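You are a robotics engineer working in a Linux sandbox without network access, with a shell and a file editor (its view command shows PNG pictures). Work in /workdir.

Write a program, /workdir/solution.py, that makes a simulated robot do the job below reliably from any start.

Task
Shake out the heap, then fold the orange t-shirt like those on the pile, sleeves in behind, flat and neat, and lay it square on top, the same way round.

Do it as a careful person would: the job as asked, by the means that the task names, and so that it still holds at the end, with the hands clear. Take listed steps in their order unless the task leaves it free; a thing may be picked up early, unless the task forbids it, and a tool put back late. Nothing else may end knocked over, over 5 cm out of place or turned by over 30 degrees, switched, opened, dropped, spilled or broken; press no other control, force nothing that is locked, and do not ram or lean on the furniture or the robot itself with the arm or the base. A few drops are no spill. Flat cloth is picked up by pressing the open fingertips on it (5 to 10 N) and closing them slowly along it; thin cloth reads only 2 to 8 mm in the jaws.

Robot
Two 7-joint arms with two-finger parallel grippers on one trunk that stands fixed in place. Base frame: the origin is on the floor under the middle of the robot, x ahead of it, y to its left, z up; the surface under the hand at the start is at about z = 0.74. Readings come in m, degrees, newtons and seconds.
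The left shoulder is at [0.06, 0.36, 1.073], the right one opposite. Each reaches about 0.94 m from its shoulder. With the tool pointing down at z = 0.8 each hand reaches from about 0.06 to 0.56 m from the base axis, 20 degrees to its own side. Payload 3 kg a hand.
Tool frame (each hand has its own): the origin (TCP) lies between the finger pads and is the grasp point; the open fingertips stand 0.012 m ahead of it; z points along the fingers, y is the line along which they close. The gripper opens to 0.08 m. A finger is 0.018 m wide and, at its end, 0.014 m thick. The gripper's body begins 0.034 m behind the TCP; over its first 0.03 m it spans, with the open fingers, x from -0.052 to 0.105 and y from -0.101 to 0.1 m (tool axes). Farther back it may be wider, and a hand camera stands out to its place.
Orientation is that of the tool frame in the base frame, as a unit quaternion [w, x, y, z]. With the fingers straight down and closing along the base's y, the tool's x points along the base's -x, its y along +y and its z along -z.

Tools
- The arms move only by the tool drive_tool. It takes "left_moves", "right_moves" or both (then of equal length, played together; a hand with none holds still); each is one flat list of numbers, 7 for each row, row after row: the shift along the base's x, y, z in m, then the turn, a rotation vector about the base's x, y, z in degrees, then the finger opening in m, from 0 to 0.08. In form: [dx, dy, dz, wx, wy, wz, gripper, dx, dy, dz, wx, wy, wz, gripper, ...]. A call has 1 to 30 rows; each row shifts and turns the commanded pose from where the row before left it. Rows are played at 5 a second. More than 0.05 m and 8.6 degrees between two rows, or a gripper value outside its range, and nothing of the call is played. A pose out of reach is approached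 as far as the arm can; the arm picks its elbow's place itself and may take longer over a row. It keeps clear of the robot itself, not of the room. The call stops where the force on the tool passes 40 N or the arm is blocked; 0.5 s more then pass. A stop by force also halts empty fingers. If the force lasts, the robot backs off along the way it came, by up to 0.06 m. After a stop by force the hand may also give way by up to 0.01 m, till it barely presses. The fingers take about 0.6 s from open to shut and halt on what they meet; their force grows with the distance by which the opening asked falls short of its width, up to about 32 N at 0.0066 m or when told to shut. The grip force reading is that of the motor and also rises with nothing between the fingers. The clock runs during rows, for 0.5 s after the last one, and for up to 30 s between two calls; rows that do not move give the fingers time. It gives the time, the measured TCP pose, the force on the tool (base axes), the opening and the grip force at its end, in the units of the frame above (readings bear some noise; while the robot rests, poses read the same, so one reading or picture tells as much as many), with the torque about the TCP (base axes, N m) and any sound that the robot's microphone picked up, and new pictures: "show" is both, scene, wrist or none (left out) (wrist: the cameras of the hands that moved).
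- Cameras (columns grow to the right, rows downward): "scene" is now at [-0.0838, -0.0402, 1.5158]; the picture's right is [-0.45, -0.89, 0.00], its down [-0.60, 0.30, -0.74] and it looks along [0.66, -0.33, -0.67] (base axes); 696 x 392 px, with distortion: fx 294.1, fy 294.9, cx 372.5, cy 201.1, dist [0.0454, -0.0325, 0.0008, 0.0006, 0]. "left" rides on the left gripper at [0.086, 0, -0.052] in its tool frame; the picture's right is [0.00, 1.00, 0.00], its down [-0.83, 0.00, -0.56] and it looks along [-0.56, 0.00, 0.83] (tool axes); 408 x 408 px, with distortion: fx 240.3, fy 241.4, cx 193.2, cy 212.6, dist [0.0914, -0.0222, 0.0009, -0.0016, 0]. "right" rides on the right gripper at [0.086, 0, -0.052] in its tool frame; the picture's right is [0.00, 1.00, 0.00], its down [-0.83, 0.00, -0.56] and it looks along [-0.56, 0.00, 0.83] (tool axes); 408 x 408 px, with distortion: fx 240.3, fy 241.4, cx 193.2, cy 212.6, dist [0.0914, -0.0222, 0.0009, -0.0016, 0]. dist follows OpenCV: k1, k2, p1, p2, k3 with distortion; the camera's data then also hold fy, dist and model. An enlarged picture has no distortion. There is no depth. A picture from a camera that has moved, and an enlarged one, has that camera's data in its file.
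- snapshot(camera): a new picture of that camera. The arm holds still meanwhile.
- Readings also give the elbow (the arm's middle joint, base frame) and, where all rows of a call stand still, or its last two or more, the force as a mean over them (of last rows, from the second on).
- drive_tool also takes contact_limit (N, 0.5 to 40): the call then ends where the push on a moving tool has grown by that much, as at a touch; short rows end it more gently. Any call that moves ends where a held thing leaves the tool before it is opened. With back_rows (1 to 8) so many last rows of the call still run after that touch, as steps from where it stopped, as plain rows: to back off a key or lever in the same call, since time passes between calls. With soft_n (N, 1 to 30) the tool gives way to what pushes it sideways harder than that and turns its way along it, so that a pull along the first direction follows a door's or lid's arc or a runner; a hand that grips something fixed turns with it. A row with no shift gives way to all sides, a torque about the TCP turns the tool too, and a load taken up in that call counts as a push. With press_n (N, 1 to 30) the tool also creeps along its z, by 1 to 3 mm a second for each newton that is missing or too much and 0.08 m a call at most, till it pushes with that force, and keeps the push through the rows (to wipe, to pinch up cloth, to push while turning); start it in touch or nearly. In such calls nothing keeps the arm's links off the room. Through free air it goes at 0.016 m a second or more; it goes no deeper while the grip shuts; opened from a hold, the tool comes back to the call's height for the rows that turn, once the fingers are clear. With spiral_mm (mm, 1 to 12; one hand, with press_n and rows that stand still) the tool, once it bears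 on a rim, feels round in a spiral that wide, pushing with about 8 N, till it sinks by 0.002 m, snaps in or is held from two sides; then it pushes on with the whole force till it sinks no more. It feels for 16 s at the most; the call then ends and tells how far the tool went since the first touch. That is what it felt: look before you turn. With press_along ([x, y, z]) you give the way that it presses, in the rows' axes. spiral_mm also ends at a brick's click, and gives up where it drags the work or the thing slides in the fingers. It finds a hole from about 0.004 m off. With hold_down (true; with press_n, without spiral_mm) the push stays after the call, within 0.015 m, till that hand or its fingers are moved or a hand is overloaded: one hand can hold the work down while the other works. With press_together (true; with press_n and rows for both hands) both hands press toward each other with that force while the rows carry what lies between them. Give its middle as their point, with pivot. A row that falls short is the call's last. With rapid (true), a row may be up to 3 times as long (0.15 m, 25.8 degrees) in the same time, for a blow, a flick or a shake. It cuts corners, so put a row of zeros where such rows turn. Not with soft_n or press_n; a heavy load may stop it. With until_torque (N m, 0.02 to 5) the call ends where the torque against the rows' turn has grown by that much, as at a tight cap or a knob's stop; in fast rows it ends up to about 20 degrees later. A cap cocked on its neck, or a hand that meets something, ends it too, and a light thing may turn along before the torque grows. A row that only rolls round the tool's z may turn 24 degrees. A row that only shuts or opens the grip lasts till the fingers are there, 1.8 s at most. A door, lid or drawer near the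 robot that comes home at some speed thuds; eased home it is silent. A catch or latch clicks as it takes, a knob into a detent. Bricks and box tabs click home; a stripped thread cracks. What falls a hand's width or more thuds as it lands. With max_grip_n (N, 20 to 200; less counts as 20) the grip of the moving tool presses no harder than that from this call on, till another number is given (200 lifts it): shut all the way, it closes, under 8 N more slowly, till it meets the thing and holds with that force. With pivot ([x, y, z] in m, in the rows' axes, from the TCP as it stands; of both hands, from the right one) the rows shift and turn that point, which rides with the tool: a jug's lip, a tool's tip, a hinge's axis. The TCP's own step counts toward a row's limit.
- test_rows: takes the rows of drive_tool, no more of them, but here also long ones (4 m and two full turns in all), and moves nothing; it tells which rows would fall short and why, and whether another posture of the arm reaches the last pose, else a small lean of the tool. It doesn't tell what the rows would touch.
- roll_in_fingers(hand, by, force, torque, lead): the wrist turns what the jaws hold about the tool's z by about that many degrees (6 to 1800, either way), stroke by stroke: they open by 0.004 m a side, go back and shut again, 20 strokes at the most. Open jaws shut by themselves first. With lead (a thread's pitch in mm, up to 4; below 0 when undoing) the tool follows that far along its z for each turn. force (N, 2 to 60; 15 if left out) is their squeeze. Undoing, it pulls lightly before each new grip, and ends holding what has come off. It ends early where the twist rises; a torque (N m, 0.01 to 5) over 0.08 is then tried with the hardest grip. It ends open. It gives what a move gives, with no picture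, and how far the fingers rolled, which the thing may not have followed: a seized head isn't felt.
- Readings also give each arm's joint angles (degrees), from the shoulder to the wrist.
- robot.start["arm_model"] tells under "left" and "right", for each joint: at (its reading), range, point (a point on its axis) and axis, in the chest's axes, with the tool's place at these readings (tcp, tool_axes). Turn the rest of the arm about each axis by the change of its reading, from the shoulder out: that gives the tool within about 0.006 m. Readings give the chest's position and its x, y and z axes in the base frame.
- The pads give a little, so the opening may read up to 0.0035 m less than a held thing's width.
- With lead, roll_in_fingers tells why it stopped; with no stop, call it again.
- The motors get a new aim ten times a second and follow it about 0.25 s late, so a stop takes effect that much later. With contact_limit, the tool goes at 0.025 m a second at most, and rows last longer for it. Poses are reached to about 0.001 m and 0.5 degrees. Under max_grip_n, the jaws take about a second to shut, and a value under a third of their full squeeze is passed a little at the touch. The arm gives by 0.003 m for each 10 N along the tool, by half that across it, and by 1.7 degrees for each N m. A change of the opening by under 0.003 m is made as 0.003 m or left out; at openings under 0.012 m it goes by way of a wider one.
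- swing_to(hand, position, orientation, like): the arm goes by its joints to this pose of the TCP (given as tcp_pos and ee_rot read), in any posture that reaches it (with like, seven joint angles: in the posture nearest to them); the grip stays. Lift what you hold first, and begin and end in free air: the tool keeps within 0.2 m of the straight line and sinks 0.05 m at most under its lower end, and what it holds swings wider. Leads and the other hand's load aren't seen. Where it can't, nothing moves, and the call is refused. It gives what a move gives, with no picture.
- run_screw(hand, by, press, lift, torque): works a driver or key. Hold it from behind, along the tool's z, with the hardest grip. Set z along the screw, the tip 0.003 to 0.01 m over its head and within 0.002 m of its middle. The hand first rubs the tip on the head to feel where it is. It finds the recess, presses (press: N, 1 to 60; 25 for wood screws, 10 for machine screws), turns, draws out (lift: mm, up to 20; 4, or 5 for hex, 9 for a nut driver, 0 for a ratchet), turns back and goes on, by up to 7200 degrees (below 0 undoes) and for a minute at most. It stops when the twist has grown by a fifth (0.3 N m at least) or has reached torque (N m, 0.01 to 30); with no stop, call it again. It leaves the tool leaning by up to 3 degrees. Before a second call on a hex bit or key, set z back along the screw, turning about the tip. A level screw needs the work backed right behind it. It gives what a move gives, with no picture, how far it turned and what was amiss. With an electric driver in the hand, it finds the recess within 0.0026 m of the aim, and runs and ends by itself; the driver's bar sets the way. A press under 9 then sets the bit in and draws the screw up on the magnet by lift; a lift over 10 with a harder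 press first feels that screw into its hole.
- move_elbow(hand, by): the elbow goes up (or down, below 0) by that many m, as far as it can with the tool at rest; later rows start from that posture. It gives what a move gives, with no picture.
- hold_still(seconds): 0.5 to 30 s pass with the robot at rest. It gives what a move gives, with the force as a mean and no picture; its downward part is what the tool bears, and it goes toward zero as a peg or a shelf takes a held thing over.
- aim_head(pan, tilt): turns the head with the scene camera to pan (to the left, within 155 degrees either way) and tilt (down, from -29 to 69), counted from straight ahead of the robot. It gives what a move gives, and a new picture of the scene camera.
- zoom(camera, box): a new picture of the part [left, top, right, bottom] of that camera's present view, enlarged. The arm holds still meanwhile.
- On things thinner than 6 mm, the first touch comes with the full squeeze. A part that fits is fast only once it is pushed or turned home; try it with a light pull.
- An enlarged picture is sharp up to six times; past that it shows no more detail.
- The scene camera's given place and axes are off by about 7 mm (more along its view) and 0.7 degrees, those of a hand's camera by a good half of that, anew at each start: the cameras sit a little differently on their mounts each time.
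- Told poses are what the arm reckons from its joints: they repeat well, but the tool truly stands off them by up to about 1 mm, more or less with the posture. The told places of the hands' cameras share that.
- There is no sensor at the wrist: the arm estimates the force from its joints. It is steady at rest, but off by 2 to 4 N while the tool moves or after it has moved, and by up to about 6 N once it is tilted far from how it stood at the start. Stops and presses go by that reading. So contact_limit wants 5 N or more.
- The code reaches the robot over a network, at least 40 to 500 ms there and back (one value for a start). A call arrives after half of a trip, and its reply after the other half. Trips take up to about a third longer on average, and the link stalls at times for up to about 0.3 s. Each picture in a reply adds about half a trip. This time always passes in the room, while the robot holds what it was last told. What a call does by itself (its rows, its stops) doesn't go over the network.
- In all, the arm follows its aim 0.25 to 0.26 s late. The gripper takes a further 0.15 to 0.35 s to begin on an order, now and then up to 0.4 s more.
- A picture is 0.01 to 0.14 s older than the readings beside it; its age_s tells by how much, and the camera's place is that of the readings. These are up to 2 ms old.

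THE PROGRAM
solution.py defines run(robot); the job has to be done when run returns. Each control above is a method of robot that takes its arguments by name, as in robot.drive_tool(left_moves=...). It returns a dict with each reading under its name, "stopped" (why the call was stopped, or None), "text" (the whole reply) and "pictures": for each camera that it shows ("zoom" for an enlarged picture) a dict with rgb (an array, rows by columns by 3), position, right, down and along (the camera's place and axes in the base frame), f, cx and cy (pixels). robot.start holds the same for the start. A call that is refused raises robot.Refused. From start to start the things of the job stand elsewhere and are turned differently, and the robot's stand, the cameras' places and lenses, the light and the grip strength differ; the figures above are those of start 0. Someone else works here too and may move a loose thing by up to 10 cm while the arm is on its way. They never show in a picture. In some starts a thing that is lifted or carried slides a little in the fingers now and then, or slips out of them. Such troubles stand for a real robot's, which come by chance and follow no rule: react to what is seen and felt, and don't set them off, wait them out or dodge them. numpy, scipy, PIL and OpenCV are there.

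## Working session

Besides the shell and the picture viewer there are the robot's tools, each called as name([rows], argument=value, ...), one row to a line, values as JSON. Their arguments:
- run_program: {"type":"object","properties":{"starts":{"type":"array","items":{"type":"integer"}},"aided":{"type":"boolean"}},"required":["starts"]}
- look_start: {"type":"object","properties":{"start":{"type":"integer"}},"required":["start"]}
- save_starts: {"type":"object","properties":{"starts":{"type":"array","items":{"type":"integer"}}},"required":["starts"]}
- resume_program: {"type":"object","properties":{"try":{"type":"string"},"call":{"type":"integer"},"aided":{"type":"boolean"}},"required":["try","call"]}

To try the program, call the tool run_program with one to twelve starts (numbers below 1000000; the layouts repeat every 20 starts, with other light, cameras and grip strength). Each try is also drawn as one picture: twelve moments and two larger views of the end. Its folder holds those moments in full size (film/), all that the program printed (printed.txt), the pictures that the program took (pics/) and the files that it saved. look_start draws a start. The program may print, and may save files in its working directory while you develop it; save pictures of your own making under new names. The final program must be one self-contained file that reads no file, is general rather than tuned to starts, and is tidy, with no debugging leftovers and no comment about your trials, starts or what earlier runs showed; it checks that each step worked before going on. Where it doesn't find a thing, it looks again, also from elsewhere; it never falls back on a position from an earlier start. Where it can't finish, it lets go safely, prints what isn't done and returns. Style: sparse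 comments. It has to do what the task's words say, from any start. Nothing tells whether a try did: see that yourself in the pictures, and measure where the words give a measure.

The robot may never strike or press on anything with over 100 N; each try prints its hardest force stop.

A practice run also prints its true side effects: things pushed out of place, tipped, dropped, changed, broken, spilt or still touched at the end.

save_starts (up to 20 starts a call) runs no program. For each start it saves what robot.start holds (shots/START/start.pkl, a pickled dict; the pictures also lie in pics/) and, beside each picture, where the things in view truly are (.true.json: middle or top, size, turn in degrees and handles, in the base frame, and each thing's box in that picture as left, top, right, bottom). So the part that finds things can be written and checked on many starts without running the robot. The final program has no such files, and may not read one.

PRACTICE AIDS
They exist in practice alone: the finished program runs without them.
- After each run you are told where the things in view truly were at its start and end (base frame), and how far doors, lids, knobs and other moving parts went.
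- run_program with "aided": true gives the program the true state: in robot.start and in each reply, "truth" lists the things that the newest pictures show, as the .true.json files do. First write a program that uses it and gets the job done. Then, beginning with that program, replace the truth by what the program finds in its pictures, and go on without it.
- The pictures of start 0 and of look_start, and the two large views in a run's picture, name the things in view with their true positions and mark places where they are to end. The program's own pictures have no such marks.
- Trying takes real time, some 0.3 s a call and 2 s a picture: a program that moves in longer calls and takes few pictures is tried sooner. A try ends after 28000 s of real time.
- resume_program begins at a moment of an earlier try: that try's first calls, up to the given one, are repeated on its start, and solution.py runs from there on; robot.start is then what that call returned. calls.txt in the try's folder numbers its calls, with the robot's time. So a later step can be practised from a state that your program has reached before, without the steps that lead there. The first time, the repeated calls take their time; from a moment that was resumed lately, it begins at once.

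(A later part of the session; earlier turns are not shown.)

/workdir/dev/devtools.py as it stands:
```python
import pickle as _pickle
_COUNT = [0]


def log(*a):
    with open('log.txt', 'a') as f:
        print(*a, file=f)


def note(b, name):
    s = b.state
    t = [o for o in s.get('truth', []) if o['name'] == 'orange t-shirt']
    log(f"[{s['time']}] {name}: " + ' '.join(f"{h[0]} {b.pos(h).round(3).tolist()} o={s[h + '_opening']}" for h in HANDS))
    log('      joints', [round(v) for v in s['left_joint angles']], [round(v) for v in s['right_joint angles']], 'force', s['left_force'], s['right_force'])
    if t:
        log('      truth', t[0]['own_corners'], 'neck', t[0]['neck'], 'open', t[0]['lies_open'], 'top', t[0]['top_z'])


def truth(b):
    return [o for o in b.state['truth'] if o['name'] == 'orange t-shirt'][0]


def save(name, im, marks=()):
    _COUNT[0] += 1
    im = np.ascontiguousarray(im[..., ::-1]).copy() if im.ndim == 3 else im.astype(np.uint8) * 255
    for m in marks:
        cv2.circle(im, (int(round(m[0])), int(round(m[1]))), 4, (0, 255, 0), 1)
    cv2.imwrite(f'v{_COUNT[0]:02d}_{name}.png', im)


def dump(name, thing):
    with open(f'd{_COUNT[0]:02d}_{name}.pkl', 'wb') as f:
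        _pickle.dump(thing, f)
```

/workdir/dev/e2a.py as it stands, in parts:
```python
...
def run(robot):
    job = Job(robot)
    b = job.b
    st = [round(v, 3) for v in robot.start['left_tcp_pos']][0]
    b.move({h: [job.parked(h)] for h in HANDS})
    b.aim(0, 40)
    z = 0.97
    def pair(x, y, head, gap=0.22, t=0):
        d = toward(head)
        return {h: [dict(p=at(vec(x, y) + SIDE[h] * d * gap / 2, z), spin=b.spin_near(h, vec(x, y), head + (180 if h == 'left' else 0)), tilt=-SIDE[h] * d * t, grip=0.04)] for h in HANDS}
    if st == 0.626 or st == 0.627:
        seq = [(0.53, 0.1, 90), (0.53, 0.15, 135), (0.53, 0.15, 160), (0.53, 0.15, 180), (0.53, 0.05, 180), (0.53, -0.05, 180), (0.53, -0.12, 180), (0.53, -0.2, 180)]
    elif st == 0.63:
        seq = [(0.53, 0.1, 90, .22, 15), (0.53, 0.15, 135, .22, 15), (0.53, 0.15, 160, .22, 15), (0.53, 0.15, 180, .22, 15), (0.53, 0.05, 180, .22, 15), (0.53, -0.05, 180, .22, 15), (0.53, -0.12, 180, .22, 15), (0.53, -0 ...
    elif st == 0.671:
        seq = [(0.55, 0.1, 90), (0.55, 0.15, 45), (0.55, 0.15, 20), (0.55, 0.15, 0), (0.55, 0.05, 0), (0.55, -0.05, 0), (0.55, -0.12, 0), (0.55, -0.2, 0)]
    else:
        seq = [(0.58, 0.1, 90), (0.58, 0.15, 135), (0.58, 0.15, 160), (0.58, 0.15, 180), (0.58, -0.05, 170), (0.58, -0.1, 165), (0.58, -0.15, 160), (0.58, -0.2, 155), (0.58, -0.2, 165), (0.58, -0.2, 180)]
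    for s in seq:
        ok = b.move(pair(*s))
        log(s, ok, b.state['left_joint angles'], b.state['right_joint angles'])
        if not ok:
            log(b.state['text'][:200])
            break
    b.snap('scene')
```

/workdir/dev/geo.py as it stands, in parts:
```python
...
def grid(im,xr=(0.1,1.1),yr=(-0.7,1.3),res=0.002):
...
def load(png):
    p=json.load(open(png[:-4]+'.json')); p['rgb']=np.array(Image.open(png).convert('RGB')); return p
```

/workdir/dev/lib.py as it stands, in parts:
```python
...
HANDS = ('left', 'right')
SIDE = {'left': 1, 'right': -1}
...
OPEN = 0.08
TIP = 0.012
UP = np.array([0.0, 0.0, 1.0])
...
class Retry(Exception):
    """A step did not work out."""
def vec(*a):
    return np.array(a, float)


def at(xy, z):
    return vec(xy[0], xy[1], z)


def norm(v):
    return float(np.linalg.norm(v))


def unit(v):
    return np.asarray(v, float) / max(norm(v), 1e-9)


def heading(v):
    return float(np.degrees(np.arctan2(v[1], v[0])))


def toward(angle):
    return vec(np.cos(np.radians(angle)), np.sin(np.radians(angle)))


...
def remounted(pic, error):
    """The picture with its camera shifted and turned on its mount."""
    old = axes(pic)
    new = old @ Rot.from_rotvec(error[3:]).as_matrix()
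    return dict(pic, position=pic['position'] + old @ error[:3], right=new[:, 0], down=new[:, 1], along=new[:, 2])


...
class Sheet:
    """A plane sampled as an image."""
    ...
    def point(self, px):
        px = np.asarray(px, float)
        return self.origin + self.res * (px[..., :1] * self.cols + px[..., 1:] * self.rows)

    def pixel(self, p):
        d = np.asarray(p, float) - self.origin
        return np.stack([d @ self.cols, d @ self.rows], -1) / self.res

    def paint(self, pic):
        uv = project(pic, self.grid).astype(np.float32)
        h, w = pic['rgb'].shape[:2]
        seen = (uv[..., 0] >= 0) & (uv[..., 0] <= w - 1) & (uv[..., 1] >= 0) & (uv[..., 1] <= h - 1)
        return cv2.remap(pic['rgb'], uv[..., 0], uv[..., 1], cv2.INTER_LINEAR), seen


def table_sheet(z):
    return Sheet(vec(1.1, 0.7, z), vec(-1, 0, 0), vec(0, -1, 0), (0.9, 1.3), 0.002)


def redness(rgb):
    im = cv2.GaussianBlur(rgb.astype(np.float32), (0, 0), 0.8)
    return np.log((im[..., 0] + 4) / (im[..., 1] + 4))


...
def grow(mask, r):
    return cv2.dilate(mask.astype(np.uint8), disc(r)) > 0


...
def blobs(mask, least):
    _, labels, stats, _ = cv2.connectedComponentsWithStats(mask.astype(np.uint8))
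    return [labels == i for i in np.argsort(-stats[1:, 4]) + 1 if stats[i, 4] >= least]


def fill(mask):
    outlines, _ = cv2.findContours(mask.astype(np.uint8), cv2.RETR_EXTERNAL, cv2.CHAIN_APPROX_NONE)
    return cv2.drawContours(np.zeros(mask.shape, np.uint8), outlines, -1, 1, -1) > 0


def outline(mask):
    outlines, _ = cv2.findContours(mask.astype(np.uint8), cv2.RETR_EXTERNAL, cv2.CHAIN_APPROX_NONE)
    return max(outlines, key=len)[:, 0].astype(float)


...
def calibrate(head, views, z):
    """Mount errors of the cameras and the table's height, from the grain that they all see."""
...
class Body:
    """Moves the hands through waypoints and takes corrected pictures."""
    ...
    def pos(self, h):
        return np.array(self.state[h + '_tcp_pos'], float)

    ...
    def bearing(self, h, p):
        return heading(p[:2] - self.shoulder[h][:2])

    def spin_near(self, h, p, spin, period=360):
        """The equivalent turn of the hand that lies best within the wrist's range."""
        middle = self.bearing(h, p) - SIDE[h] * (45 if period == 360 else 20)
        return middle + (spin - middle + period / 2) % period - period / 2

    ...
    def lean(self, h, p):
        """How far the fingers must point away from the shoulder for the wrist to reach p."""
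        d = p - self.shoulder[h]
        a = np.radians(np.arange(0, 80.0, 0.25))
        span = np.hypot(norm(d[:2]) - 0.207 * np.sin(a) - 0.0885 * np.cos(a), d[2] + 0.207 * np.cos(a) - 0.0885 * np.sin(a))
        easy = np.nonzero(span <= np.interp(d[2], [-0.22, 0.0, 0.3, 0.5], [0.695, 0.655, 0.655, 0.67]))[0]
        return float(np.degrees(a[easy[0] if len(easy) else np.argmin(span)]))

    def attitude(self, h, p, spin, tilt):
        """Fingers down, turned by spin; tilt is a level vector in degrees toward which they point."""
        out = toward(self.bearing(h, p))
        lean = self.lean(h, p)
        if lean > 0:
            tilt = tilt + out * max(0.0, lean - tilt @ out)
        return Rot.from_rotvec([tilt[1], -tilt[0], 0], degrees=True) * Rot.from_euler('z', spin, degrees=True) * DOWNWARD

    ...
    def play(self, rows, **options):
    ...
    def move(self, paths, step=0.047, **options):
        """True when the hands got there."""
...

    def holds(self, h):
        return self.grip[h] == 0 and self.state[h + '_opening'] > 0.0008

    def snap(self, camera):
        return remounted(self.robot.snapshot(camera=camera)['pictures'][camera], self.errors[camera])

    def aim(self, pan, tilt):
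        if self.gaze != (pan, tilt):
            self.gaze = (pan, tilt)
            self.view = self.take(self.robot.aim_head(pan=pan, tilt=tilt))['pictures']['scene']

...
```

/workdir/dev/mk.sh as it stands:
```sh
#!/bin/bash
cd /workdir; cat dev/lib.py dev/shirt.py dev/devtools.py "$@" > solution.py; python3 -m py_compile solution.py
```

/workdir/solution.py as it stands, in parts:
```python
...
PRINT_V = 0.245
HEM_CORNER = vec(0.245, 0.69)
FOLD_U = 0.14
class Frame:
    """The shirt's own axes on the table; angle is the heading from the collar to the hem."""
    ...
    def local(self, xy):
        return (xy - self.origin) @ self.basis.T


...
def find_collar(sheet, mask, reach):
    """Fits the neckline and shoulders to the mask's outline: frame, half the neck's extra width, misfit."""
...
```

View /tmp/a.png

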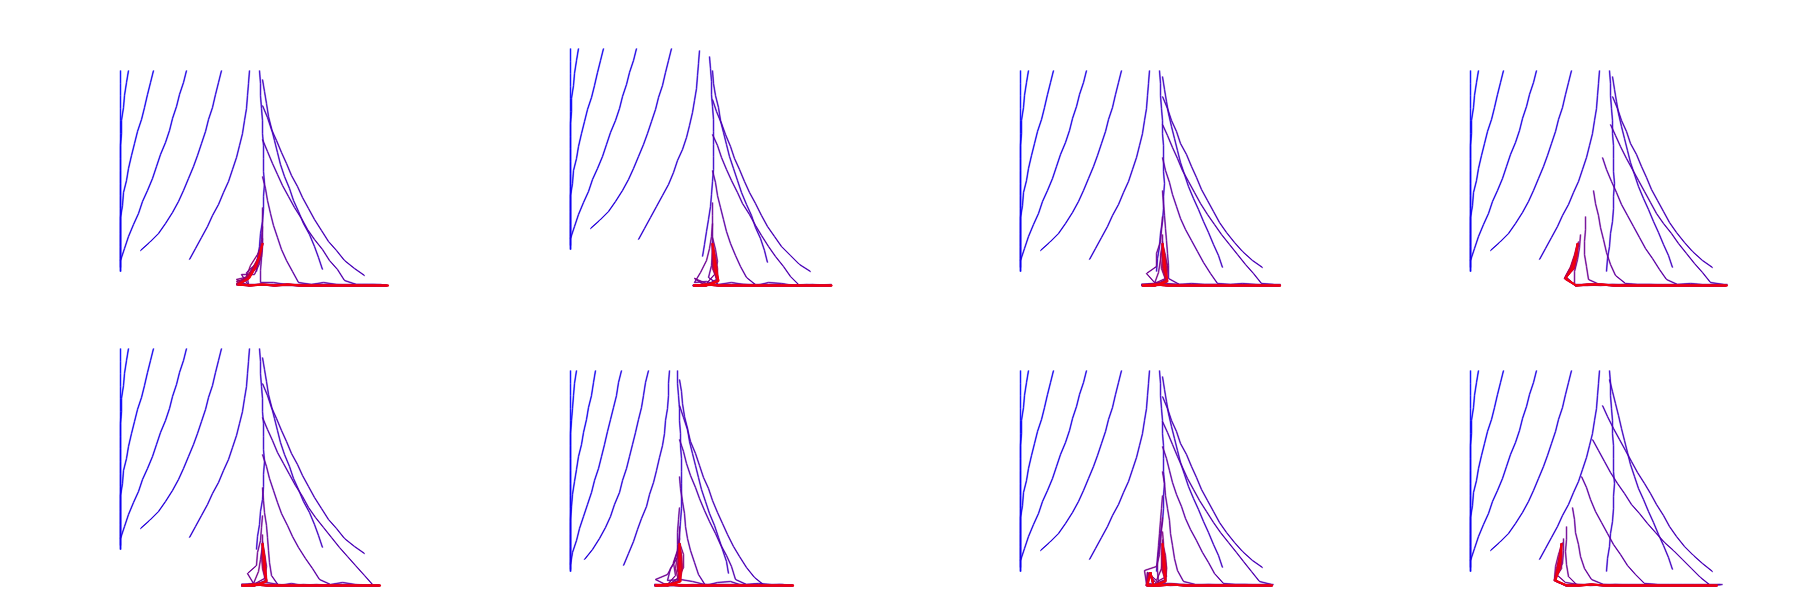

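```bash
cd /workdir; python3 - <<'E'
import pickle
K={tuple(pickle.load(open(f'shots/{s}/start.pkl','rb'))['left_tcp_pos'][:2]):s for s in range(20)}
print(len(K))
open('dev/devtools.py','a').write(f'''

def layout(robot):
    known = {dict((tuple(round(v,3) for v in k),s) for k,s in K.items())}
    p = vec(*robot.start['left_tcp_pos'][:2])
    return known[min(known, key=lambda k: norm(vec(*k) - p))]
''')
s=open('dev/lib.py').read()
s=s.replace('''    def holds(self, h):''','''    def dash(self, paths):
        """One row for each waypoint, so that the timing is exact."""
        rows = {h: [] for h in paths}
        for h, path in paths.items():
            p, rot = self.pos(h), self.rot(h)
            for w in path:
                turned = self.attitude(h, w['p'], w['spin'], w['tilt'])
                turn = (turned * rot.inv()).as_rotvec(degrees=True)
                turn *= min(1.0, 25 / max(norm(turn), 1e-9))
                rows[h].append([*(w['p'] - p), *turn, self.grip[h]])
                p, rot = w['p'], Rot.from_rotvec(turn, degrees=True) * rot
        return self.play(rows, rapid=True)

    def holds(self, h):''')
open('dev/lib.py','w').write(s)
E
cat > dev/e3.py <<'E'


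class Job:
    def __init__(self, robot):
        self.b = Body(robot)
        self.z = 0.74
        self.span = 0.6

    # looking

    def parked(self, h):
        return dict(p=vec(0.45, SIDE[h] * 0.58, self.z + 0.33), spin=0.0, tilt=np.zeros(2), grip=OPEN)

    def park(self, *hands):
        b = self.b
        b.move({h: [dict(p=at(b.pos(h), max(b.pos(h)[2], self.z + 0.16))), self.parked(h)] for h in hands})

    def look_table(self):
        b = self.b
        b.aim(0, 45)
        return b.zoom([vec(x, y, self.z) for x in (0.3, 1.0) for y in (-0.48, 0.6)])

    def survey(self):
        b, z = self.b, self.z
        views = [(h, b.robot.start['pictures'][h]) for h in HANDS]
        for stops in ({'left': (0.52, 0.2, -75), 'right': (0.72, -0.3, 100)}, {'left': (0.6, 0.62, -90), 'right': (0.55, -0.2, 60)}):
            b.move({h: [dict(p=vec(x, y, z + 0.3), spin=s)] for h, (x, y, s) in stops.items()})
            views += [(h, b.snap(h)) for h in HANDS]
        b.move({h: [self.parked(h)] for h in HANDS})
        head = self.look_table()
        b.errors, self.z = calibrate(head, views, z)
        self.sheet = table_sheet(self.z)
        self.xy = self.sheet.grid[..., :2]
        head = remounted(head, b.errors['scene'])
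        dump('survey', dict(head=head, views=[(h, remounted(p, b.errors[h])) for h, p in views], z=self.z, truth=b.state.get('truth')))
        im, seen = self.sheet.paint(head)
        X, Y = self.xy[..., 0], self.xy[..., 1]
        self.wood = np.median(redness(im)[seen & (X > 0.4) & (X < 1.0) & (Y > -0.35) & (Y < 0.6)])
        heap, pile = sorted(blobs(fill(self.orange(im, seen)), 2000)[:2], key=lambda k: Y[k].mean())
        self.pile = grow(pile, 4)
        self.pile_y = Y[pile].min()
        self.edge_y = -0.38
        save('start', im)
        return heap

    def orange(self, im, seen):
        return (redness(im) > self.wood + 0.18) & seen

    def shirt(self, name):
        """The shirt on the table beside the pile, and its print."""
        pic = self.look_table()
        im, seen = self.sheet.paint(pic)
        orange = self.orange(im, seen) & ~self.pile
        found = blobs(fill(orange), 300)
        if not found:
            raise Retry('no shirt in sight')
        self.im = im
        dump(name, dict(pic=pic, wood=self.wood, z=self.z, pile=self.pile, state={k: v for k, v in self.b.state.items() if k != 'pictures'}))
        return found[0], found[0] & ~orange

    def show(self, name, *points):
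        save(name, self.im, [self.sheet.pixel(at(p, self.z)) for p in points])
        note(self.b, name)

    def tip_of(self, mask, tip):
        xy = self.xy[mask]
        d = np.linalg.norm(xy - tip, axis=1)
        return xy[d < 0.03].mean(0), heading(xy[d < 0.06].mean(0) - tip)

    # handling

    def pinch(self, targets, width=0.05, clear=0.008):
        b = self.b
        for attempt in range(2):
            b.move({h: [dict(p=at(p, max(self.z + 0.1, min(b.pos(h)[2], self.z + 0.18))), spin=s, tilt=np.zeros(2), grip=width),
                        dict(p=at(p, self.z + TIP + clear))] for h, (p, s) in targets.items()})
            b.play({h: [[0] * 6 + [w] for w in [width, *np.linspace(width, 0, 6)]] for h in targets}, press_n=7)
            note(b, 'pinched')
            b.move({h: [dict(p=b.pos(h) + 0.03 * UP)] for h in targets})
            targets = {h: t for h, t in targets.items() if not b.holds(h)}
            if not targets:
                return
        raise Retry('the pinch caught nothing')

    def let_go(self, hands, away=(0, 0), opening=0.035):
        b = self.b
        b.move({h: [dict(grip=opening), {}, dict(p=b.pos(h) + at(away, 0.06))] for h in hands}, step=0.025)

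    def check_hold(self, *hands):
        if not all(self.b.holds(h) for h in hands):
            note(self.b, 'lost')
            raise Retry('the shirt slipped out')

    def shake(self, hands, size=0.09):
        rows = [[0, 0, dz, 0, 0, 0, 0] for dz in [-size, size] * 2] + [[0] * 7] * 2
        self.b.play({h: rows for h in hands}, rapid=True)
        self.check_hold(*hands)

    def pair(self, x, y, height, tilt=0.0):
        """Both hands side by side, the shirt spanned between them."""
        return {h: dict(p=vec(x, y + SIDE[h] * self.span / 2, self.z + height), spin=-SIDE[h] * 90.0, tilt=vec(tilt, 0)) for h in HANDS}

    def carry(self, *stops, step=0.047):
        self.b.move({h: [s[h] for s in stops] for h in HANDS}, step=step)
        self.check_hold(*HANDS)

    def stretch(self, span, longest, x=0.6, y=-0.06, height=0.64):
        b = self.b
        self.span = span
        lift = {h: dict(p=at(b.pos(h), max(b.pos(h)[2], self.z + 0.25))) for h in HANDS}
        self.carry(lift, self.pair(x, y, height))
        b.aim(0, 28)
        sheet = Sheet(vec(x, y + 0.5, self.z + height + 0.06), -UP, vec(0, -1, 0), (0.7, 1.0), 0.002)
        for k in range(4):
            if k == 1:
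                self.shake(HANDS)
            im, seen = sheet.paint(b.zoom(sheet.point([[40, 0], [460, 0], [40, 350], [460, 350]])))
            w = int(self.span * 0.3 / sheet.res)
            sag = max(0.0, np.argmax(self.orange(im, seen)[:, 250 - w:250 + w], 0).max() * sheet.res - 0.06)
            note(b, f'stretch {self.span:.3f} sag {sag:.3f}')
            if k and (sag < 0.03 or k == 3 or self.span >= longest):
                break
            if sag >= 0.03:
                self.span = min(longest, np.hypot(self.span, 2.25 * sag) + 0.004)
                self.carry(self.pair(x, y, height), step=0.015)
        save('held', im)

    def lay(self, way, x, y, depth, low):
        """Drags the hanging shirt onto the table, away from the robot (way 1) or toward it (-1)."""
        first = np.clip(x - way * depth, 0.4, 0.78)
        self.carry(self.pair(first, y, depth + 0.1))
        self.carry(self.pair(first, y, depth + 0.02), self.pair(x, y, low, -way * 10), step=0.035)

    # steps

    def take_heap(self, heap):
        b = self.b
        middle = self.xy[heap].mean(0)
        b.move({'right': [dict(p=at(middle + vec(-0.05, 0), self.z + 0.36), spin=0.0, tilt=vec(-12, 0))]})
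        im, seen = self.sheet.paint(b.snap('right'))
        red = redness(im)
        ring = seen & grow(heap, 40) & ~grow(heap, 15) & (self.xy[..., 1] > self.edge_y + 0.02)
        wrist = fill(red > np.median(red[ring]) + 0.18)
        foot = blobs(heap & (wrist | ~seen), 300)[0]
        pts = self.xy[foot]
        tip = pts[np.argmax(np.linalg.norm(pts - pts.mean(0), axis=1))]
        p, spin = self.tip_of(foot, tip)
        self.im = im
        self.show('heap', tip, p, pts.mean(0))
        self.pinch({'right': (p, b.spin_near('right', p, spin, 180))})

    def take_tail(self):
        b = self.b
        spot, way = vec(0.47, 0.03), toward(-48)
        b.move({'right': [dict(p=at((b.pos('right')[:2] + spot) / 2, max(b.pos('right')[2], self.z + 0.45)), spin=45.0, tilt=np.zeros(2)), dict(p=at(spot, self.z + 0.86))],
                'left': [{}, self.parked('left')]})
        self.shake(['right'])
        b.move({'right': [{}] * 5})
        for drag, height in ((0.33, 0.57), (0.42, 0.47), (0.48, 0.37)):
            hand = spot + drag * way
            b.move({'right': [dict(p=at(hand, self.z + height))]}, step=0.035)
            self.check_hold('right')
            mask, _ = self.shirt('tail')
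            pts = self.xy[mask]
            pts = pts[(pts - hand) @ way < -0.15]
            pts = pts[pts[:, 0] < hand[0]]
            if len(pts) > 300:
                break
        else:
            raise Retry('no end of the shirt lies on the table')
        tip = pts[np.argmax(np.linalg.norm(pts - hand, axis=1))]
        p, spin = self.tip_of(mask, tip)
        self.show('tail', tip, p)
        self.pinch({'left': (p, b.spin_near('left', p, spin, 180))})
        return np.hypot(height, norm(p - hand))

    def unfold(self, heap):
        """Leaves the shirt face up on the table, spanned from a hem corner (left hand) to the opposite sleeve."""
        b = self.b
        self.take_heap(heap)
        for attempt in range(3):
            self.stretch(self.take_tail(), 0.8)
            for way in (-1, 1):
                self.lay(way, 0.59 + 0.21 * way, self.pile_y + 0.13 - self.span / 2, 0.43, 0.075)
                mask, dark = self.shirt('diagonal')
                frame, wider, misfit = find_collar(self.sheet, mask, 0.2)
                uv = frame.local(self.xy[dark])
                uv = uv[(abs(uv[:, 0]) < 0.15) & (abs(uv[:, 1] - PRINT_V) < 0.1)]
                hem = frame.local(b.pos('left')[:2])
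                log('collar', frame.origin.round(3), round(frame.angle), round(wider, 4), round(misfit, 4), 'print', len(uv), uv.mean(0).round(3) if len(uv) else None, 'hem', hem.round(3))
                self.show('diagonal', frame.origin)
                if misfit < 0.0035 and len(uv) > 600 and abs(uv[:, 0].mean()) < 0.035 and norm(abs(hem) - HEM_CORNER) < 0.13:
                    return way, np.sign(hem[0])
                if way < 0:
                    self.carry(self.pair(0.5, -0.06, 0.35), self.pair(0.55, -0.06, 0.6))
                    self.shake(HANDS)
            pts = self.xy[mask & (self.xy[..., 1] > self.edge_y + 0.03)]
            p, spin = self.tip_of(mask, pts[np.argmin(pts[:, 0])])
            self.let_go(['right'])
            self.pinch({'right': (p, b.spin_near('right', p, spin, 180))})
            self.let_go(['left'])
        raise Retry('the shirt did not come open')

    def take_shoulder(self, side):
        b = self.b
        self.let_go(['right'], (0, -0.04), 0.06)
        b.move({'right': [dict(p=vec(b.pos('right')[0], -0.55, self.z + 0.2))]})
        mask, _ = self.shirt('shoulder')
        frame, wider, misfit = find_collar(self.sheet, mask, 0.2)
        p = frame.point(side * (FOLD_U + wider), 0.036 + self.P['inset'])
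        log('collar', frame.origin.round(3), round(frame.angle), round(wider, 4), round(misfit, 4))
        self.show('shoulder', frame.origin, p)
        self.pinch({'right': (p, b.spin_near('right', p, frame.angle))}, self.P['width'])

    def take_hem(self, way):
        b = self.b
        self.stretch(0.6, 0.67)
        x = 0.59 + 0.17 * way
        self.lay(way, x, self.pile_y - 0.085 - self.span / 2, 0.47, 0.022)
        corner = b.pos('left')[:2]
        self.let_go(['left'], (0.02 * way, 0))
        b.move({'left': [dict(p=vec(x, 0.4, self.z + 0.22))]})
        mask, _ = self.shirt('hem')
        rim = self.sheet.point(outline(mask))[:, :2]
        along = (corner[0] - rim[:, 0]) * way
        near = (along > 0.04) & (along < 0.16) & (rim[:, 1] > corner[1] - 0.1)
        slope, offset = np.polyfit(rim[near, 0], rim[near, 1], 1)
        hem = unit(vec(1, slope)) * -way
        inward = toward(heading(vec(1, slope)) - 90)
        p = vec(corner[0], offset + slope * corner[0]) + 0.085 * hem + self.P['inset'] * inward
        self.show('hem', corner, p)
        self.pinch({'left': (p, b.spin_near('left', p, heading(inward)))}, self.P['width'])
        return norm(p - b.pos('right')[:2])

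    def drape(self, way, span):
        b = self.b
        self.stretch(span - 0.02, 0.64)
        y = self.edge_y + 0.065 + self.span / 2
        fold, crest = 0.555 - way * 0.14, 0.555 + way * 0.14
        turn = 0.28 + self.P['turn']
        for attempt in range(2):
            self.carry(self.pair(fold + way * 0.27, y, 0.58), self.pair(fold + way * 0.27, y, 0.54))
            bulge = self.P['bulge']
            last = self.pair(crest, y, 0.03, -way * 15)
            last['left']['p'] += 0.039 * UP
            self.carry(self.pair(fold - way * 0.03, y, turn), self.pair(fold + way * (0.14 + bulge), y, 0.15 + bulge, -way * 10), last, step=0.025)
            mask, _ = self.shirt('draped')
            widths = []
            for s in np.arange(-0.25, 0.16, 0.05):
                xs = self.xy[mask & (abs(self.xy[..., 1] - s) < 0.004)][:, 0]
                widths.append((xs.min().round(3), xs.max().round(3)) if len(xs) else (0, 0))
            widths = np.array(widths)
            log('draped', turn, widths.T.tolist(), np.diff(widths).T.round(3).tolist())
            self.show('draped')
            error = np.median(np.diff(widths)[1:7]) - 0.28
            if abs(error) < 0.012 or attempt:
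                break
            turn -= error
            self.carry(self.pair(0.555, y, 0.3), self.pair(0.555, y, 0.62))
            self.shake(HANDS, 0.06)
        self.let_go(HANDS, (way * 0.02, 0))
        self.park(*HANDS)

    def take_middle(self):
        b = self.b
        mask, _ = self.shirt('strip')
        frame, wider, misfit = find_collar(self.sheet, mask, 0.12)
        log('collar', frame.origin.round(3), round(frame.angle), round(wider, 4), round(misfit, 4))
        ys = np.arange(frame.origin[1] + 0.1, frame.origin[1] + 0.42, 0.01)
        edges = np.array([[f(self.xy[mask & (abs(self.xy[..., 1] - s) < 0.002)][:, 0]) for f in (np.min, np.max)] for s in ys])
        line = np.polyfit(ys, edges.mean(1), 1)
        down = unit(vec(line[0], 1))
        middle = vec(np.polyval(line, frame.origin[1]), frame.origin[1]) + 0.365 * down
        half = np.diff(edges[abs(ys - middle[1]) < 0.03]).mean() / 2
        self.gap = 2 * (half - self.P['edge'])
        angle = heading(down) - 90
        targets = {h: (middle + SIDE[h] * self.gap / 2 * toward(angle), angle - (180 if h == 'left' else 0)) for h in HANDS}
        log('strip', middle.round(3), round(angle, 1), 'width', round(2 * half, 3), 'collar off', round(frame.origin[0] - np.polyval(line, frame.origin[1]), 3))
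        self.show('strip', frame.origin, *[t[0] for t in targets.values()])
        b.move({h: [dict(p=at(p + (vec(0.03, 0.12) if h == 'left' else vec(0, -0.1)), self.z + 0.16), spin=s)] for h, (p, s) in targets.items()})
        self.pinch(targets, self.P['width2'], 0.014)
        return middle, angle

    def abreast(self, middle, angle, height, tilt=0.0):
        """The hands on a line through middle; angle is the heading from the right hand to the left."""
        return {h: dict(p=at(middle + SIDE[h] * self.gap / 2 * toward(angle), self.z + height), spin=angle - (180.0 if h == 'left' else 0.0),
                        tilt=tilt * toward(angle - 90)) for h in HANDS}

    def place(self, middle, angle):
        b = self.b
        pile = max((o for o in b.state['truth'] if o['name'].startswith('folded')), key=lambda o: o['centre'][2])
        centre, yaw, top = vec(*pile['centre'][:2]), pile['yaw'] + 90, 0.039
        ahead = toward(yaw)
        up = middle + vec(0, -self.P['shift'])
        self.carry(self.abreast(up, angle, 0.4), step=0.03)
        note(b, 'lifted')
        reach = next(s for s in np.arange(0.19, -0.2, -0.005) if b.lean('right', self.abreast(centre + s * ahead, yaw + 90, top + 0.39)['right']['p']) <= self.P['lean'])
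        stroke = self.P['stroke']
        start = centre + (reach - stroke) * ahead
        front = self.abreast(centre + reach * ahead, yaw + 90, top + 0.39)
        tilt = b.lean('right', front['right']['p']) * toward(b.bearing('right', front['right']['p']))
        log('reach', reach, 'tilt', tilt)

        def station(s, height, share):
            stop = self.abreast(centre + s * ahead, yaw + 90, top + height, 18)
            stop['right']['tilt'] = share * tilt + (1 - share) * stop['right']['tilt']
            return stop

        turning = [self.abreast(up + (start - up) * t * t, angle + (yaw + 90 - angle) * min(1, 1.3 * t), 0.4 + 0.03 * t) for t in (0.25, 0.5, 0.75)]
        self.carry(*turning, station(reach - stroke, 0.39, 1), step=0.035)
        b.aim(20, 35)
        pic = b.zoom([at(start + d * toward(yaw + 90), self.z + h) for d in (-0.3, 0.3) for h in (-0.05, 0.5)])
        save('package', pic['rgb'])
        note(b, 'package')
        end = -0.172
        stops = [station(reach - stroke / 2, 0.39, 1), station(reach, 0.39, 1), station(reach, 0.39, 1),
                 station(reach - 0.015, 0.255, 0.6), station(max(end, reach - 0.05), 0.12, 0.2)]
        b.dash({h: [s[h] for s in stops] for h in HANDS})
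        note(b, 'flung')
        save('flung', b.snap('scene')['rgb'])
        self.carry(station(end + 0.01, 0.05, 0), station(end, 0.028, 0), step=0.02)
        note(b, 'placed')
        self.let_go(HANDS, -0.04 * ahead, 0.04)
        b.move({'left': [dict(p=vec(0.4, 0.7, self.z + 0.3), spin=0.0, tilt=np.zeros(2))], 'right': [self.parked('right')]})
        self.final(centre, yaw, 'final')
        return centre, yaw

    def final(self, centre, yaw, name):
        b = self.b
        b.aim(30, 45)
        sheet = Sheet(at(centre + 0.3 * toward(yaw) + 0.25 * toward(yaw + 90), self.z + 0.055), at(-toward(yaw), 0), at(-toward(yaw + 90), 0), (0.6, 0.5), 0.001)
        pic = b.zoom(sheet.point([[0, 0], [500, 0], [0, 600], [500, 600]]))
        im = sheet.paint(pic)[0].copy()
        cv2.rectangle(im, (250 - 143, 300 - 186), (250 + 143, 300 + 186), (0, 255, 255), 1)
        save(name, im, sheet.pixel(truth(b)['own_corners']))
        dump(name, dict(pic=pic, wood=self.wood, z=self.z, truth=b.state['truth']))
        note(b, name)
        log(truth(b))


def run(robot):
    job = Job(robot)
    n = layout(robot)
    job.P = P = dict(inset=0.022, width=0.05, width2=0.05, edge=0.028, turn=0.0, bulge=0.02, shift=0.12, lean=50, stroke=0.18)
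    P.update({0: {}, 1: dict(bulge=0.0, shift=0.0), 3: dict(bulge=0.04, lean=40), 4: dict(width=0.035, width2=0.035), 6: dict(stroke=0.24), 8: dict(width2=0.07, stroke=0.22),
              2: {}, 5: dict(bulge=0.0, shift=0.0, stroke=0.14), 7: dict(bulge=0.04, width=0.035), 10: dict(width2=0.035), 11: dict(edge=0.035), 14: dict(lean=40, stroke=0.24)}.get(n, {}))
    log(n, P)
    try:
        heap = job.survey()
        way, side = job.unfold(heap)
        job.take_shoulder(side)
        span = job.take_hem(-way)
        job.drape(-way, span)
        job.place(*job.take_middle())
    except Exception:
        import traceback
        log(traceback.format_exc())
E
dev/mk.sh dev/e3.py
cat > dev/fakerun.py <<'E'
# dry run against a kinematic stub, to catch plain errors
import sys,os,pickle,glob; sys.path.insert(0,'/workdir'); os.makedirs('/tmp/fr',exist_ok=True); os.chdir('/tmp/fr')
import solution as S, numpy as np, cv2
from scipy.spatial.transform import Rotation as Rot
class R:
    Refused=Exception
    def __init__(s):
        s.start=pickle.load(open('/workdir/shots/1/start.pkl','rb')); s.s=dict(s.start); s.t=0
        s.s['truth']=[dict(name='orange t-shirt',own_corners=[[0,0,0]]*4,neck=0,lies_open=0,top_z=0),dict(name='folded',centre=[.594,.395,.769],yaw=-84)]
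    def drive_tool(s,left_moves=None,right_moves=None,rapid=False,**k):
        if left_moves and right_moves: assert len(left_moves)==len(right_moves)
        for h,m in (('left',left_moves),('right',right_moves)):
            if m:
                m=np.reshape(m,(-1,7)); f=3 if rapid else 1
                assert len(m)<=30 and np.linalg.norm(m[:,:3],axis=1).max()<=0.05*f and np.linalg.norm(m[:,3:6],axis=1).max()<=8.6*f,m
                w,x,y,z=s.s[h+'_ee_rot']; r=Rot.from_quat([x,y,z,w])
                for row in m: r=Rot.from_rotvec(row[3:6],degrees=True)*r
                x,y,z,w=r.as_quat(); s.s[h+'_ee_rot']=[w,x,y,z]; s.s[h+'_tcp_pos']=list(np.array(s.s[h+'_tcp_pos'])+m[:,:3].sum(0)); s.s[h+'_opening']=max(m[-1,6],0.003); n=len(m)
        s.s['time']=round(s.s['time']+n*0.2+0.6,1); s.s['stopped']=None
        return dict(s.s)
    def aim_head(s,**k): return dict(s.s)
    def snapshot(s,camera): return dict(s.s)
    def zoom(s,**k): return dict(pictures=dict(zoom=s.start['pictures']['scene']))
if __name__=='__main__':
    if os.path.exists('log.txt'): os.remove('log.txt')
    r=R(); j=S.Job(r); j.P=dict(inset=0.022, width=0.05, width2=0.05, edge=0.028, turn=0.0, bulge=0.02, shift=0.12, lean=50, stroke=0.18)
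    j.sheet=S.table_sheet(.74); j.xy=j.sheet.grid[...,:2]; j.wood=.2; j.pile_y=.2; j.edge_y=-.38
    im=cv2.imread('/workdir/runs/006_start1/v11_laid.png')[...,::-1].copy(); X,Y=j.xy[...,0],j.xy[...,1]
    raw=S.redness(im)>np.median(S.redness(im)[(X>0.85)&(Y>-0.3)&(Y<0.6)])+0.18; m=S.fill(S.blobs(raw&(Y<0.16),2000)[0]); j.im=im
    j.shirt=lambda name:(m,m&~raw)
    j.take_heap=lambda h:j.pinch({'right':(S.vec(.6,-.3),50.)})
    print(j.unfold(None)); j.take_shoulder(-1)
    rect=(abs(X-.555)<.14)&(Y>-.37)&(Y<.2); m=rect.copy(); m[...]=(abs(X-.555)<.2)&(Y>-.37)&(Y<.13)
    sp=j.take_hem(1); m=rect; j.drape(1,0.61)
    S.find_collar=lambda *a:(S.Frame(S.vec(.555,-.37),90),0,0)
    j.place(*j.take_middle()); print(r.s['time'])
E
python3 dev/fakerun.py; grep -v '^   ' /tmp/fr/log.txt | cut -c1-170 | tail -32
```

```text
20
(-1, np.float64(-1.0))
116.4
[4.8] pinched: l [0.63, 0.231, 1.066] o=0.08 r [0.6, -0.3, 0.76] o=0.003
[17.0] tail: l [0.45, 0.58, 1.07] o=0.08 r [0.691, -0.215, 1.31] o=0.003
[22.4] pinched: l [0.39, 0.147, 0.76] o=0.003 r [0.691, -0.215, 1.31] o=0.003
[27.0] stretch 0.740 sag 0.570: l [0.6, 0.31, 1.38] o=0.003 r [0.6, -0.43, 1.38] o=0.003
[30.0] stretch 0.800 sag 0.610: l [0.6, 0.34, 1.38] o=0.003 r [0.6, -0.46, 1.38] o=0.003
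collar [ 0.671 -0.308] 139 0.0039 0.0011 print 1323 [0.001 0.239] hem [-0.287  0.64 ]
[36.0] diagonal: l [0.38, 0.33, 0.815] o=0.003 r [0.38, -0.47, 0.815] o=0.003
collar [ 0.671 -0.308] 139 0.0039 0.0011
[38.6] shoulder: l [0.38, 0.33, 0.815] o=0.003 r [0.38, -0.55, 0.94] o=0.06
[44.4] pinched: l [0.38, 0.33, 0.815] o=0.003 r [0.722, -0.162, 0.76] o=0.003
[49.0] stretch 0.600 sag 0.570: l [0.6, 0.24, 1.38] o=0.003 r [0.6, -0.36, 1.38] o=0.003
[52.0] stretch 0.670 sag 0.570: l [0.6, 0.275, 1.38] o=0.003 r [0.6, -0.395, 1.38] o=0.003
[62.0] hem: l [0.76, 0.4, 0.96] o=0.035 r [0.76, -0.555, 0.762] o=0.003
[66.8] pinched: l [0.675, 0.108, 0.76] o=0.003 r [0.76, -0.555, 0.762] o=0.003
[71.2] stretch 0.590 sag 0.570: l [0.6, 0.235, 1.38] o=0.003 r [0.6, -0.355, 1.38] o=0.003
[74.0] stretch 0.640 sag 0.570: l [0.6, 0.26, 1.38] o=0.003 r [0.6, -0.38, 1.38] o=0.003
draped 0.28 [[0.416, 0.416, 0.416, 0.416, 0.416, 0.416, 0.416, 0.416, 0.416], [0.694, 0.694, 0.694, 0.694, 0.694, 0.694, 0.694, 0.694, 0.694]] [[0.278, 0.278, 0.278, 0.27
[83.2] draped: l [0.695, 0.325, 0.809] o=0.003 r [0.695, -0.315, 0.77] o=0.003
collar [ 0.555 -0.37 ] 90 0 0
strip [ 0.555 -0.005] -0.0 width 0.278 collar off 0.0
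[88.2] strip: l [0.45, 0.58, 1.07] o=0.08 r [0.45, -0.58, 1.07] o=0.08
[97.2] pinched: l [0.666, -0.005, 0.766] o=0.003 r [0.444, -0.005, 0.766] o=0.003
[101.2] lifted: l [0.666, -0.125, 1.14] o=0.003 r [0.444, -0.125, 1.14] o=0.003
reach 0.004999999999999838 tilt [31.80897468 37.27182756]
[106.4] package: l [0.408, 0.487, 1.169] o=0.003 r [0.432, 0.266, 1.169] o=0.003
[108.0] flung: l [0.538, 0.501, 0.899] o=0.003 r [0.561, 0.28, 0.899] o=0.003
[110.4] placed: l [0.411, 0.487, 0.807] o=0.003 r [0.435, 0.267, 0.807] o=0.003
[116.4] final: l [0.4, 0.7, 1.04] o=0.04 r [0.45, -0.58, 1.07] o=0.08
{'name': 'orange t-shirt', 'own_corners': [[0, 0, 0], [0, 0, 0], [0, 0, 0], [0, 0, 0]], 'neck': 0, 'lies_open': 0, 'top_z': 0}
```

run_program(starts=[0,1,3,4,6,8,2,5,7,10,11,14], aided=true)

```text
start 0: the program ran to its end; ended at 195 s after 95 calls; force stops 0; side effects: none; picture: runs/008_start0/film.png
truly, at the start (base frame, m): orange t-shirt middle [0.632, -0.167, 0.784], its own corners (two of the hem, then the upper outer ends) [[0.538, -0.175, 0.743], [0.642, -0.149, 0.742], [0.551, -0.292, 0.752], [0.563, -0.108, 0.741]], the middle of its top edge [0.741, -0.199, 0.744], 12% lying open; folded orange t-shirt middle [0.582, 0.372, 0.769], turned -95.0 degrees; folded orange t-shirt middle [0.599, 0.369, 0.749], turned -98.0 degrees
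truly, at the end (base frame, m): orange t-shirt middle [0.569, 0.388, 0.789], its own corners (two of the hem, then the upper outer ends) [[0.728, 0.461, 0.781], [0.7, 0.276, 0.781], [0.615, 0.284, 0.793], [0.744, 0.463, 0.781]], the middle of its top edge [0.737, 0.337, 0.781], 32% lying open; folded orange t-shirt middle [0.582, 0.372, 0.769], turned -95.0 degrees; folded orange t-shirt middle [0.599, 0.369, 0.749], turned -98.0 degrees

start 1: the program ran to its end; ended at 241 s after 95 calls; force stops 0; side effects: none; picture: runs/008_start1/film.png
truly, at the start (base frame, m): orange t-shirt middle [0.632, -0.167, 0.784], its own corners (two of the hem, then the upper outer ends) [[0.538, -0.175, 0.743], [0.642, -0.149, 0.742], [0.551, -0.292, 0.752], [0.563, -0.108, 0.741]], the middle of its top edge [0.741, -0.199, 0.744], 12% lying open; folded orange t-shirt middle [0.594, 0.365, 0.769], turned -101.0 degrees; folded orange t-shirt middle [0.61, 0.368, 0.749], turned -104.0 degrees
truly, at the end (base frame, m): orange t-shirt middle [0.586, 0.377, 0.79], its own corners (two of the hem, then the upper outer ends) [[0.718, 0.515, 0.77], [0.677, 0.226, 0.781], [0.655, 0.328, 0.793], [0.749, 0.421, 0.78]], the middle of its top edge [0.755, 0.324, 0.781], 33% lying open

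start 3: the program ran to its end; ended at 178 s after 88 calls; force stops 1, the hardest at 40 N; side effects: work tee is still touched; picture: runs/008_start3/film.png
truly, at the start (base frame, m): orange t-shirt middle [0.632, -0.167, 0.784], its own corners (two of the hem, then the upper outer ends) [[0.538, -0.175, 0.743], [0.642, -0.149, 0.742], [0.551, -0.292, 0.752], [0.563, -0.108, 0.741]], the middle of its top edge [0.741, -0.199, 0.744], 12% lying open; folded orange t-shirt middle [0.57, 0.335, 0.769], turned -95.0 degrees; folded orange t-shirt middle [0.586, 0.332, 0.749], turned -98.0 degrees
truly, at the end (base frame, m): orange t-shirt middle [0.574, -0.038, 0.779], its own corners (two of the hem, then the upper outer ends) [[0.536, 0.191, 0.742], [0.444, 0.21, 0.742], [0.621, -0.087, 0.741], [0.519, -0.196, 0.744]], the middle of its top edge [0.568, -0.272, 0.742], 38% lying open; folded orange t-shirt middle [0.57, 0.335, 0.769], turned -95.0 degrees; folded orange t-shirt middle [0.586, 0.332, 0.749], turned -98.0 degrees

start 4: the program ran to its end; ended at 197 s after 90 calls; force stops 0; side effects: none; picture: runs/008_start4/film.png
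truly, at the start (base frame, m): orange t-shirt middle [0.632, -0.167, 0.784], its own corners (two of the hem, then the upper outer ends) [[0.538, -0.175, 0.743], [0.642, -0.149, 0.742], [0.551, -0.292, 0.752], [0.563, -0.108, 0.741]], the middle of its top edge [0.741, -0.199, 0.744], 12% lying open; folded orange t-shirt middle [0.586, 0.364, 0.769], turned -99.0 degrees; folded orange t-shirt middle [0.601, 0.364, 0.749], turned -102.0 degrees
truly, at the end (base frame, m): orange t-shirt middle [0.607, 0.376, 0.785], its own corners (two of the hem, then the upper outer ends) [[0.75, 0.498, 0.757], [0.69, 0.329, 0.795], [0.633, 0.163, 0.751], [0.755, 0.514, 0.748]], the middle of its top edge [0.787, 0.332, 0.779], 38% lying open; folded orange t-shirt middle [0.586, 0.364, 0.769], turned -99.0 degrees; folded orange t-shirt middle [0.601, 0.364, 0.749], turned -102.0 degrees

start 6: the program ran to its end; ended at 195 s after 78 calls; force stops 0; side effects: none; picture: runs/008_start6/film.png
truly, at the start (base frame, m): orange t-shirt middle [0.632, -0.167, 0.784], its own corners (two of the hem, then the upper outer ends) [[0.538, -0.175, 0.743], [0.642, -0.149, 0.742], [0.551, -0.292, 0.752], [0.563, -0.108, 0.741]], the middle of its top edge [0.741, -0.199, 0.744], 12% lying open; folded orange t-shirt middle [0.58, 0.381, 0.769], turned -83.0 degrees; folded orange t-shirt middle [0.595, 0.393, 0.749], turned -86.0 degrees
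truly, at the end (base frame, m): orange t-shirt middle [0.576, -0.038, 0.751], its own corners (two of the hem, then the upper outer ends) [[0.589, 0.305, 0.781], [0.494, 0.316, 0.781], [0.652, -0.19, 0.741], [0.51, -0.234, 0.747]], the middle of its top edge [0.562, -0.337, 0.742], 51% lying open; folded orange t-shirt middle [0.58, 0.381, 0.769], turned -83.0 degrees; folded orange t-shirt middle [0.595, 0.393, 0.749], turned -86.0 degrees

start 8: the program ran to its end; ended at 183 s after 80 calls; force stops 0; side effects: none; picture: runs/008_start8/film.png
truly, at the start (base frame, m): orange t-shirt middle [0.632, -0.167, 0.784], its own corners (two of the hem, then the upper outer ends) [[0.538, -0.175, 0.743], [0.642, -0.149, 0.742], [0.551, -0.292, 0.752], [0.563, -0.108, 0.741]], the middle of its top edge [0.741, -0.199, 0.744], 12% lying open; folded orange t-shirt middle [0.58, 0.391, 0.769], turned -85.0 degrees; folded orange t-shirt middle [0.595, 0.401, 0.749], turned -88.0 degrees
truly, at the end (base frame, m): orange t-shirt middle [0.573, -0.03, 0.753], its own corners (two of the hem, then the upper outer ends) [[0.554, 0.288, 0.781], [0.467, 0.321, 0.781], [0.634, -0.159, 0.741], [0.509, -0.24, 0.752]], the middle of its top edge [0.557, -0.331, 0.742], 52% lying open; folded orange t-shirt middle [0.58, 0.391, 0.769], turned -85.0 degrees; folded orange t-shirt middle [0.595, 0.401, 0.749], turned -88.0 degrees

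start 2: the program ran to its end; ended at 162 s after 75 calls; force stops 0; side effects: none; picture: runs/008_start2/film.png
truly, at the start (base frame, m): orange t-shirt middle [0.649, -0.212, 0.784], its own corners (two of the hem, then the upper outer ends) [[0.742, -0.205, 0.743], [0.638, -0.231, 0.742], [0.729, -0.087, 0.752], [0.717, -0.272, 0.741]], the middle of its top edge [0.539, -0.181, 0.744], 12% lying open; folded orange t-shirt middle [0.582, 0.358, 0.769], turned -99.0 degrees; folded orange t-shirt middle [0.598, 0.359, 0.749], turned -102.0 degrees
truly, at the end (base frame, m): orange t-shirt middle [0.559, -0.052, 0.754], its own corners (two of the hem, then the upper outer ends) [[0.568, 0.29, 0.781], [0.526, 0.243, 0.781], [0.633, -0.166, 0.741], [0.5, -0.242, 0.757]], the middle of its top edge [0.564, -0.354, 0.745], 50% lying open; folded orange t-shirt middle [0.582, 0.358, 0.769], turned -99.0 degrees; folded orange t-shirt middle [0.598, 0.359, 0.749], turned -102.0 degrees

start 5: the program ran to its end; ended at 258 s after 111 calls; force stops 0; side effects: none; picture: runs/008_start5/film.png
truly, at the start (base frame, m): orange t-shirt middle [0.649, -0.212, 0.784], its own corners (two of the hem, then the upper outer ends) [[0.742, -0.205, 0.743], [0.638, -0.231, 0.742], [0.729, -0.087, 0.752], [0.717, -0.272, 0.741]], the middle of its top edge [0.539, -0.181, 0.744], 12% lying open; folded orange t-shirt middle [0.581, 0.359, 0.769], turned -90.0 degrees; folded orange t-shirt middle [0.599, 0.363, 0.749], turned -92.0 degrees
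truly, at the end (base frame, m): orange t-shirt middle [0.536, -0.029, 0.753], its own corners (two of the hem, then the upper outer ends) [[0.668, 0.341, 0.781], [0.552, 0.292, 0.781], [0.61, -0.25, 0.747], [0.466, -0.144, 0.741]], the middle of its top edge [0.547, -0.322, 0.742], 51% lying open; folded orange t-shirt middle [0.581, 0.36, 0.769], turned -90.0 degrees; folded orange t-shirt middle [0.599, 0.363, 0.749], turned -92.0 degrees

start 7: the program ran to its end; ended at 189 s after 85 calls; force stops 0; side effects: work tee is still touched; picture: runs/008_start7/film.png
truly, at the start (base frame, m): orange t-shirt middle [0.648, -0.213, 0.784], its own corners (two of the hem, then the upper outer ends) [[0.742, -0.205, 0.743], [0.638, -0.231, 0.742], [0.729, -0.088, 0.752], [0.717, -0.272, 0.741]], the middle of its top edge [0.539, -0.181, 0.744], 12% lying open; folded orange t-shirt middle [0.588, 0.334, 0.769], turned -86.0 degrees; folded orange t-shirt middle [0.603, 0.343, 0.749], turned -89.0 degrees
truly, at the end (base frame, m): orange t-shirt middle [0.576, -0.049, 0.776], its own corners (two of the hem, then the upper outer ends) [[0.59, 0.194, 0.779], [0.444, 0.181, 0.767], [0.64, -0.128, 0.741], [0.526, -0.196, 0.745]], the middle of its top edge [0.578, -0.293, 0.742], 39% lying open; folded orange t-shirt middle [0.588, 0.334, 0.769], turned -86.0 degrees; folded orange t-shirt middle [0.603, 0.343, 0.749], turned -89.0 degrees

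start 10: the program ran to its end; ended at 182 s after 83 calls; force stops 0; side effects: none; picture: runs/008_start10/film.png
truly, at the start (base frame, m): orange t-shirt middle [0.649, -0.212, 0.784], its own corners (two of the hem, then the upper outer ends) [[0.742, -0.205, 0.743], [0.638, -0.231, 0.742], [0.729, -0.087, 0.752], [0.717, -0.272, 0.741]], the middle of its top edge [0.539, -0.181, 0.744], 12% lying open; folded orange t-shirt middle [0.583, 0.382, 0.769], turned -94.0 degrees; folded orange t-shirt middle [0.6, 0.38, 0.749], turned -97.0 degrees
truly, at the end (base frame, m): orange t-shirt middle [0.576, -0.034, 0.752], its own corners (two of the hem, then the upper outer ends) [[0.563, 0.295, 0.781], [0.489, 0.321, 0.781], [0.616, -0.174, 0.741], [0.507, -0.247, 0.753]], the middle of its top edge [0.578, -0.331, 0.742], 52% lying open; folded orange t-shirt middle [0.583, 0.382, 0.769], turned -94.0 degrees; folded orange t-shirt middle [0.6, 0.38, 0.749], turned -97.0 degrees

start 11: the program ran to its end; ended at 165 s after 77 calls; force stops 0; side effects: none; picture: runs/008_start11/film.png
truly, at the start (base frame, m): orange t-shirt middle [0.649, -0.212, 0.784], its own corners (two of the hem, then the upper outer ends) [[0.742, -0.205, 0.743], [0.638, -0.231, 0.742], [0.729, -0.087, 0.752], [0.717, -0.272, 0.741]], the middle of its top edge [0.539, -0.181, 0.744], 12% lying open; folded orange t-shirt middle [0.587, 0.368, 0.769], turned -94.0 degrees; folded orange t-shirt middle [0.604, 0.366, 0.749], turned -97.0 degrees
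truly, at the end (base frame, m): orange t-shirt middle [0.561, -0.057, 0.754], its own corners (two of the hem, then the upper outer ends) [[0.582, 0.294, 0.781], [0.512, 0.241, 0.754], [0.638, -0.193, 0.741], [0.518, -0.233, 0.758]], the middle of its top edge [0.57, -0.359, 0.742], 49% lying open; folded orange t-shirt middle [0.587, 0.368, 0.769], turned -94.0 degrees; folded orange t-shirt middle [0.604, 0.366, 0.749], turned -97.0 degrees

start 14: the program ran to its end; ended at 179 s after 85 calls; force stops 0; side effects: none; picture: runs/008_start14/film.png
truly, at the start (base frame, m): orange t-shirt middle [0.648, -0.213, 0.784], its own corners (two of the hem, then the upper outer ends) [[0.742, -0.205, 0.743], [0.638, -0.231, 0.742], [0.729, -0.088, 0.752], [0.717, -0.272, 0.741]], the middle of its top edge [0.539, -0.181, 0.744], 12% lying open; folded orange t-shirt middle [0.583, 0.358, 0.769], turned -87.0 degrees; folded orange t-shirt middle [0.598, 0.366, 0.749], turned -89.0 degrees
truly, at the end (base frame, m): orange t-shirt middle [0.572, 0.373, 0.79], its own corners (two of the hem, then the upper outer ends) [[0.703, 0.501, 0.781], [0.692, 0.216, 0.777], [0.644, 0.286, 0.798], [0.703, 0.473, 0.781]], the middle of its top edge [0.75, 0.365, 0.781], 33% lying open; folded orange t-shirt middle [0.583, 0.358, 0.769], turned -87.0 degrees; folded orange t-shirt middle [0.598, 0.366, 0.749], turned -89.0 degrees
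```

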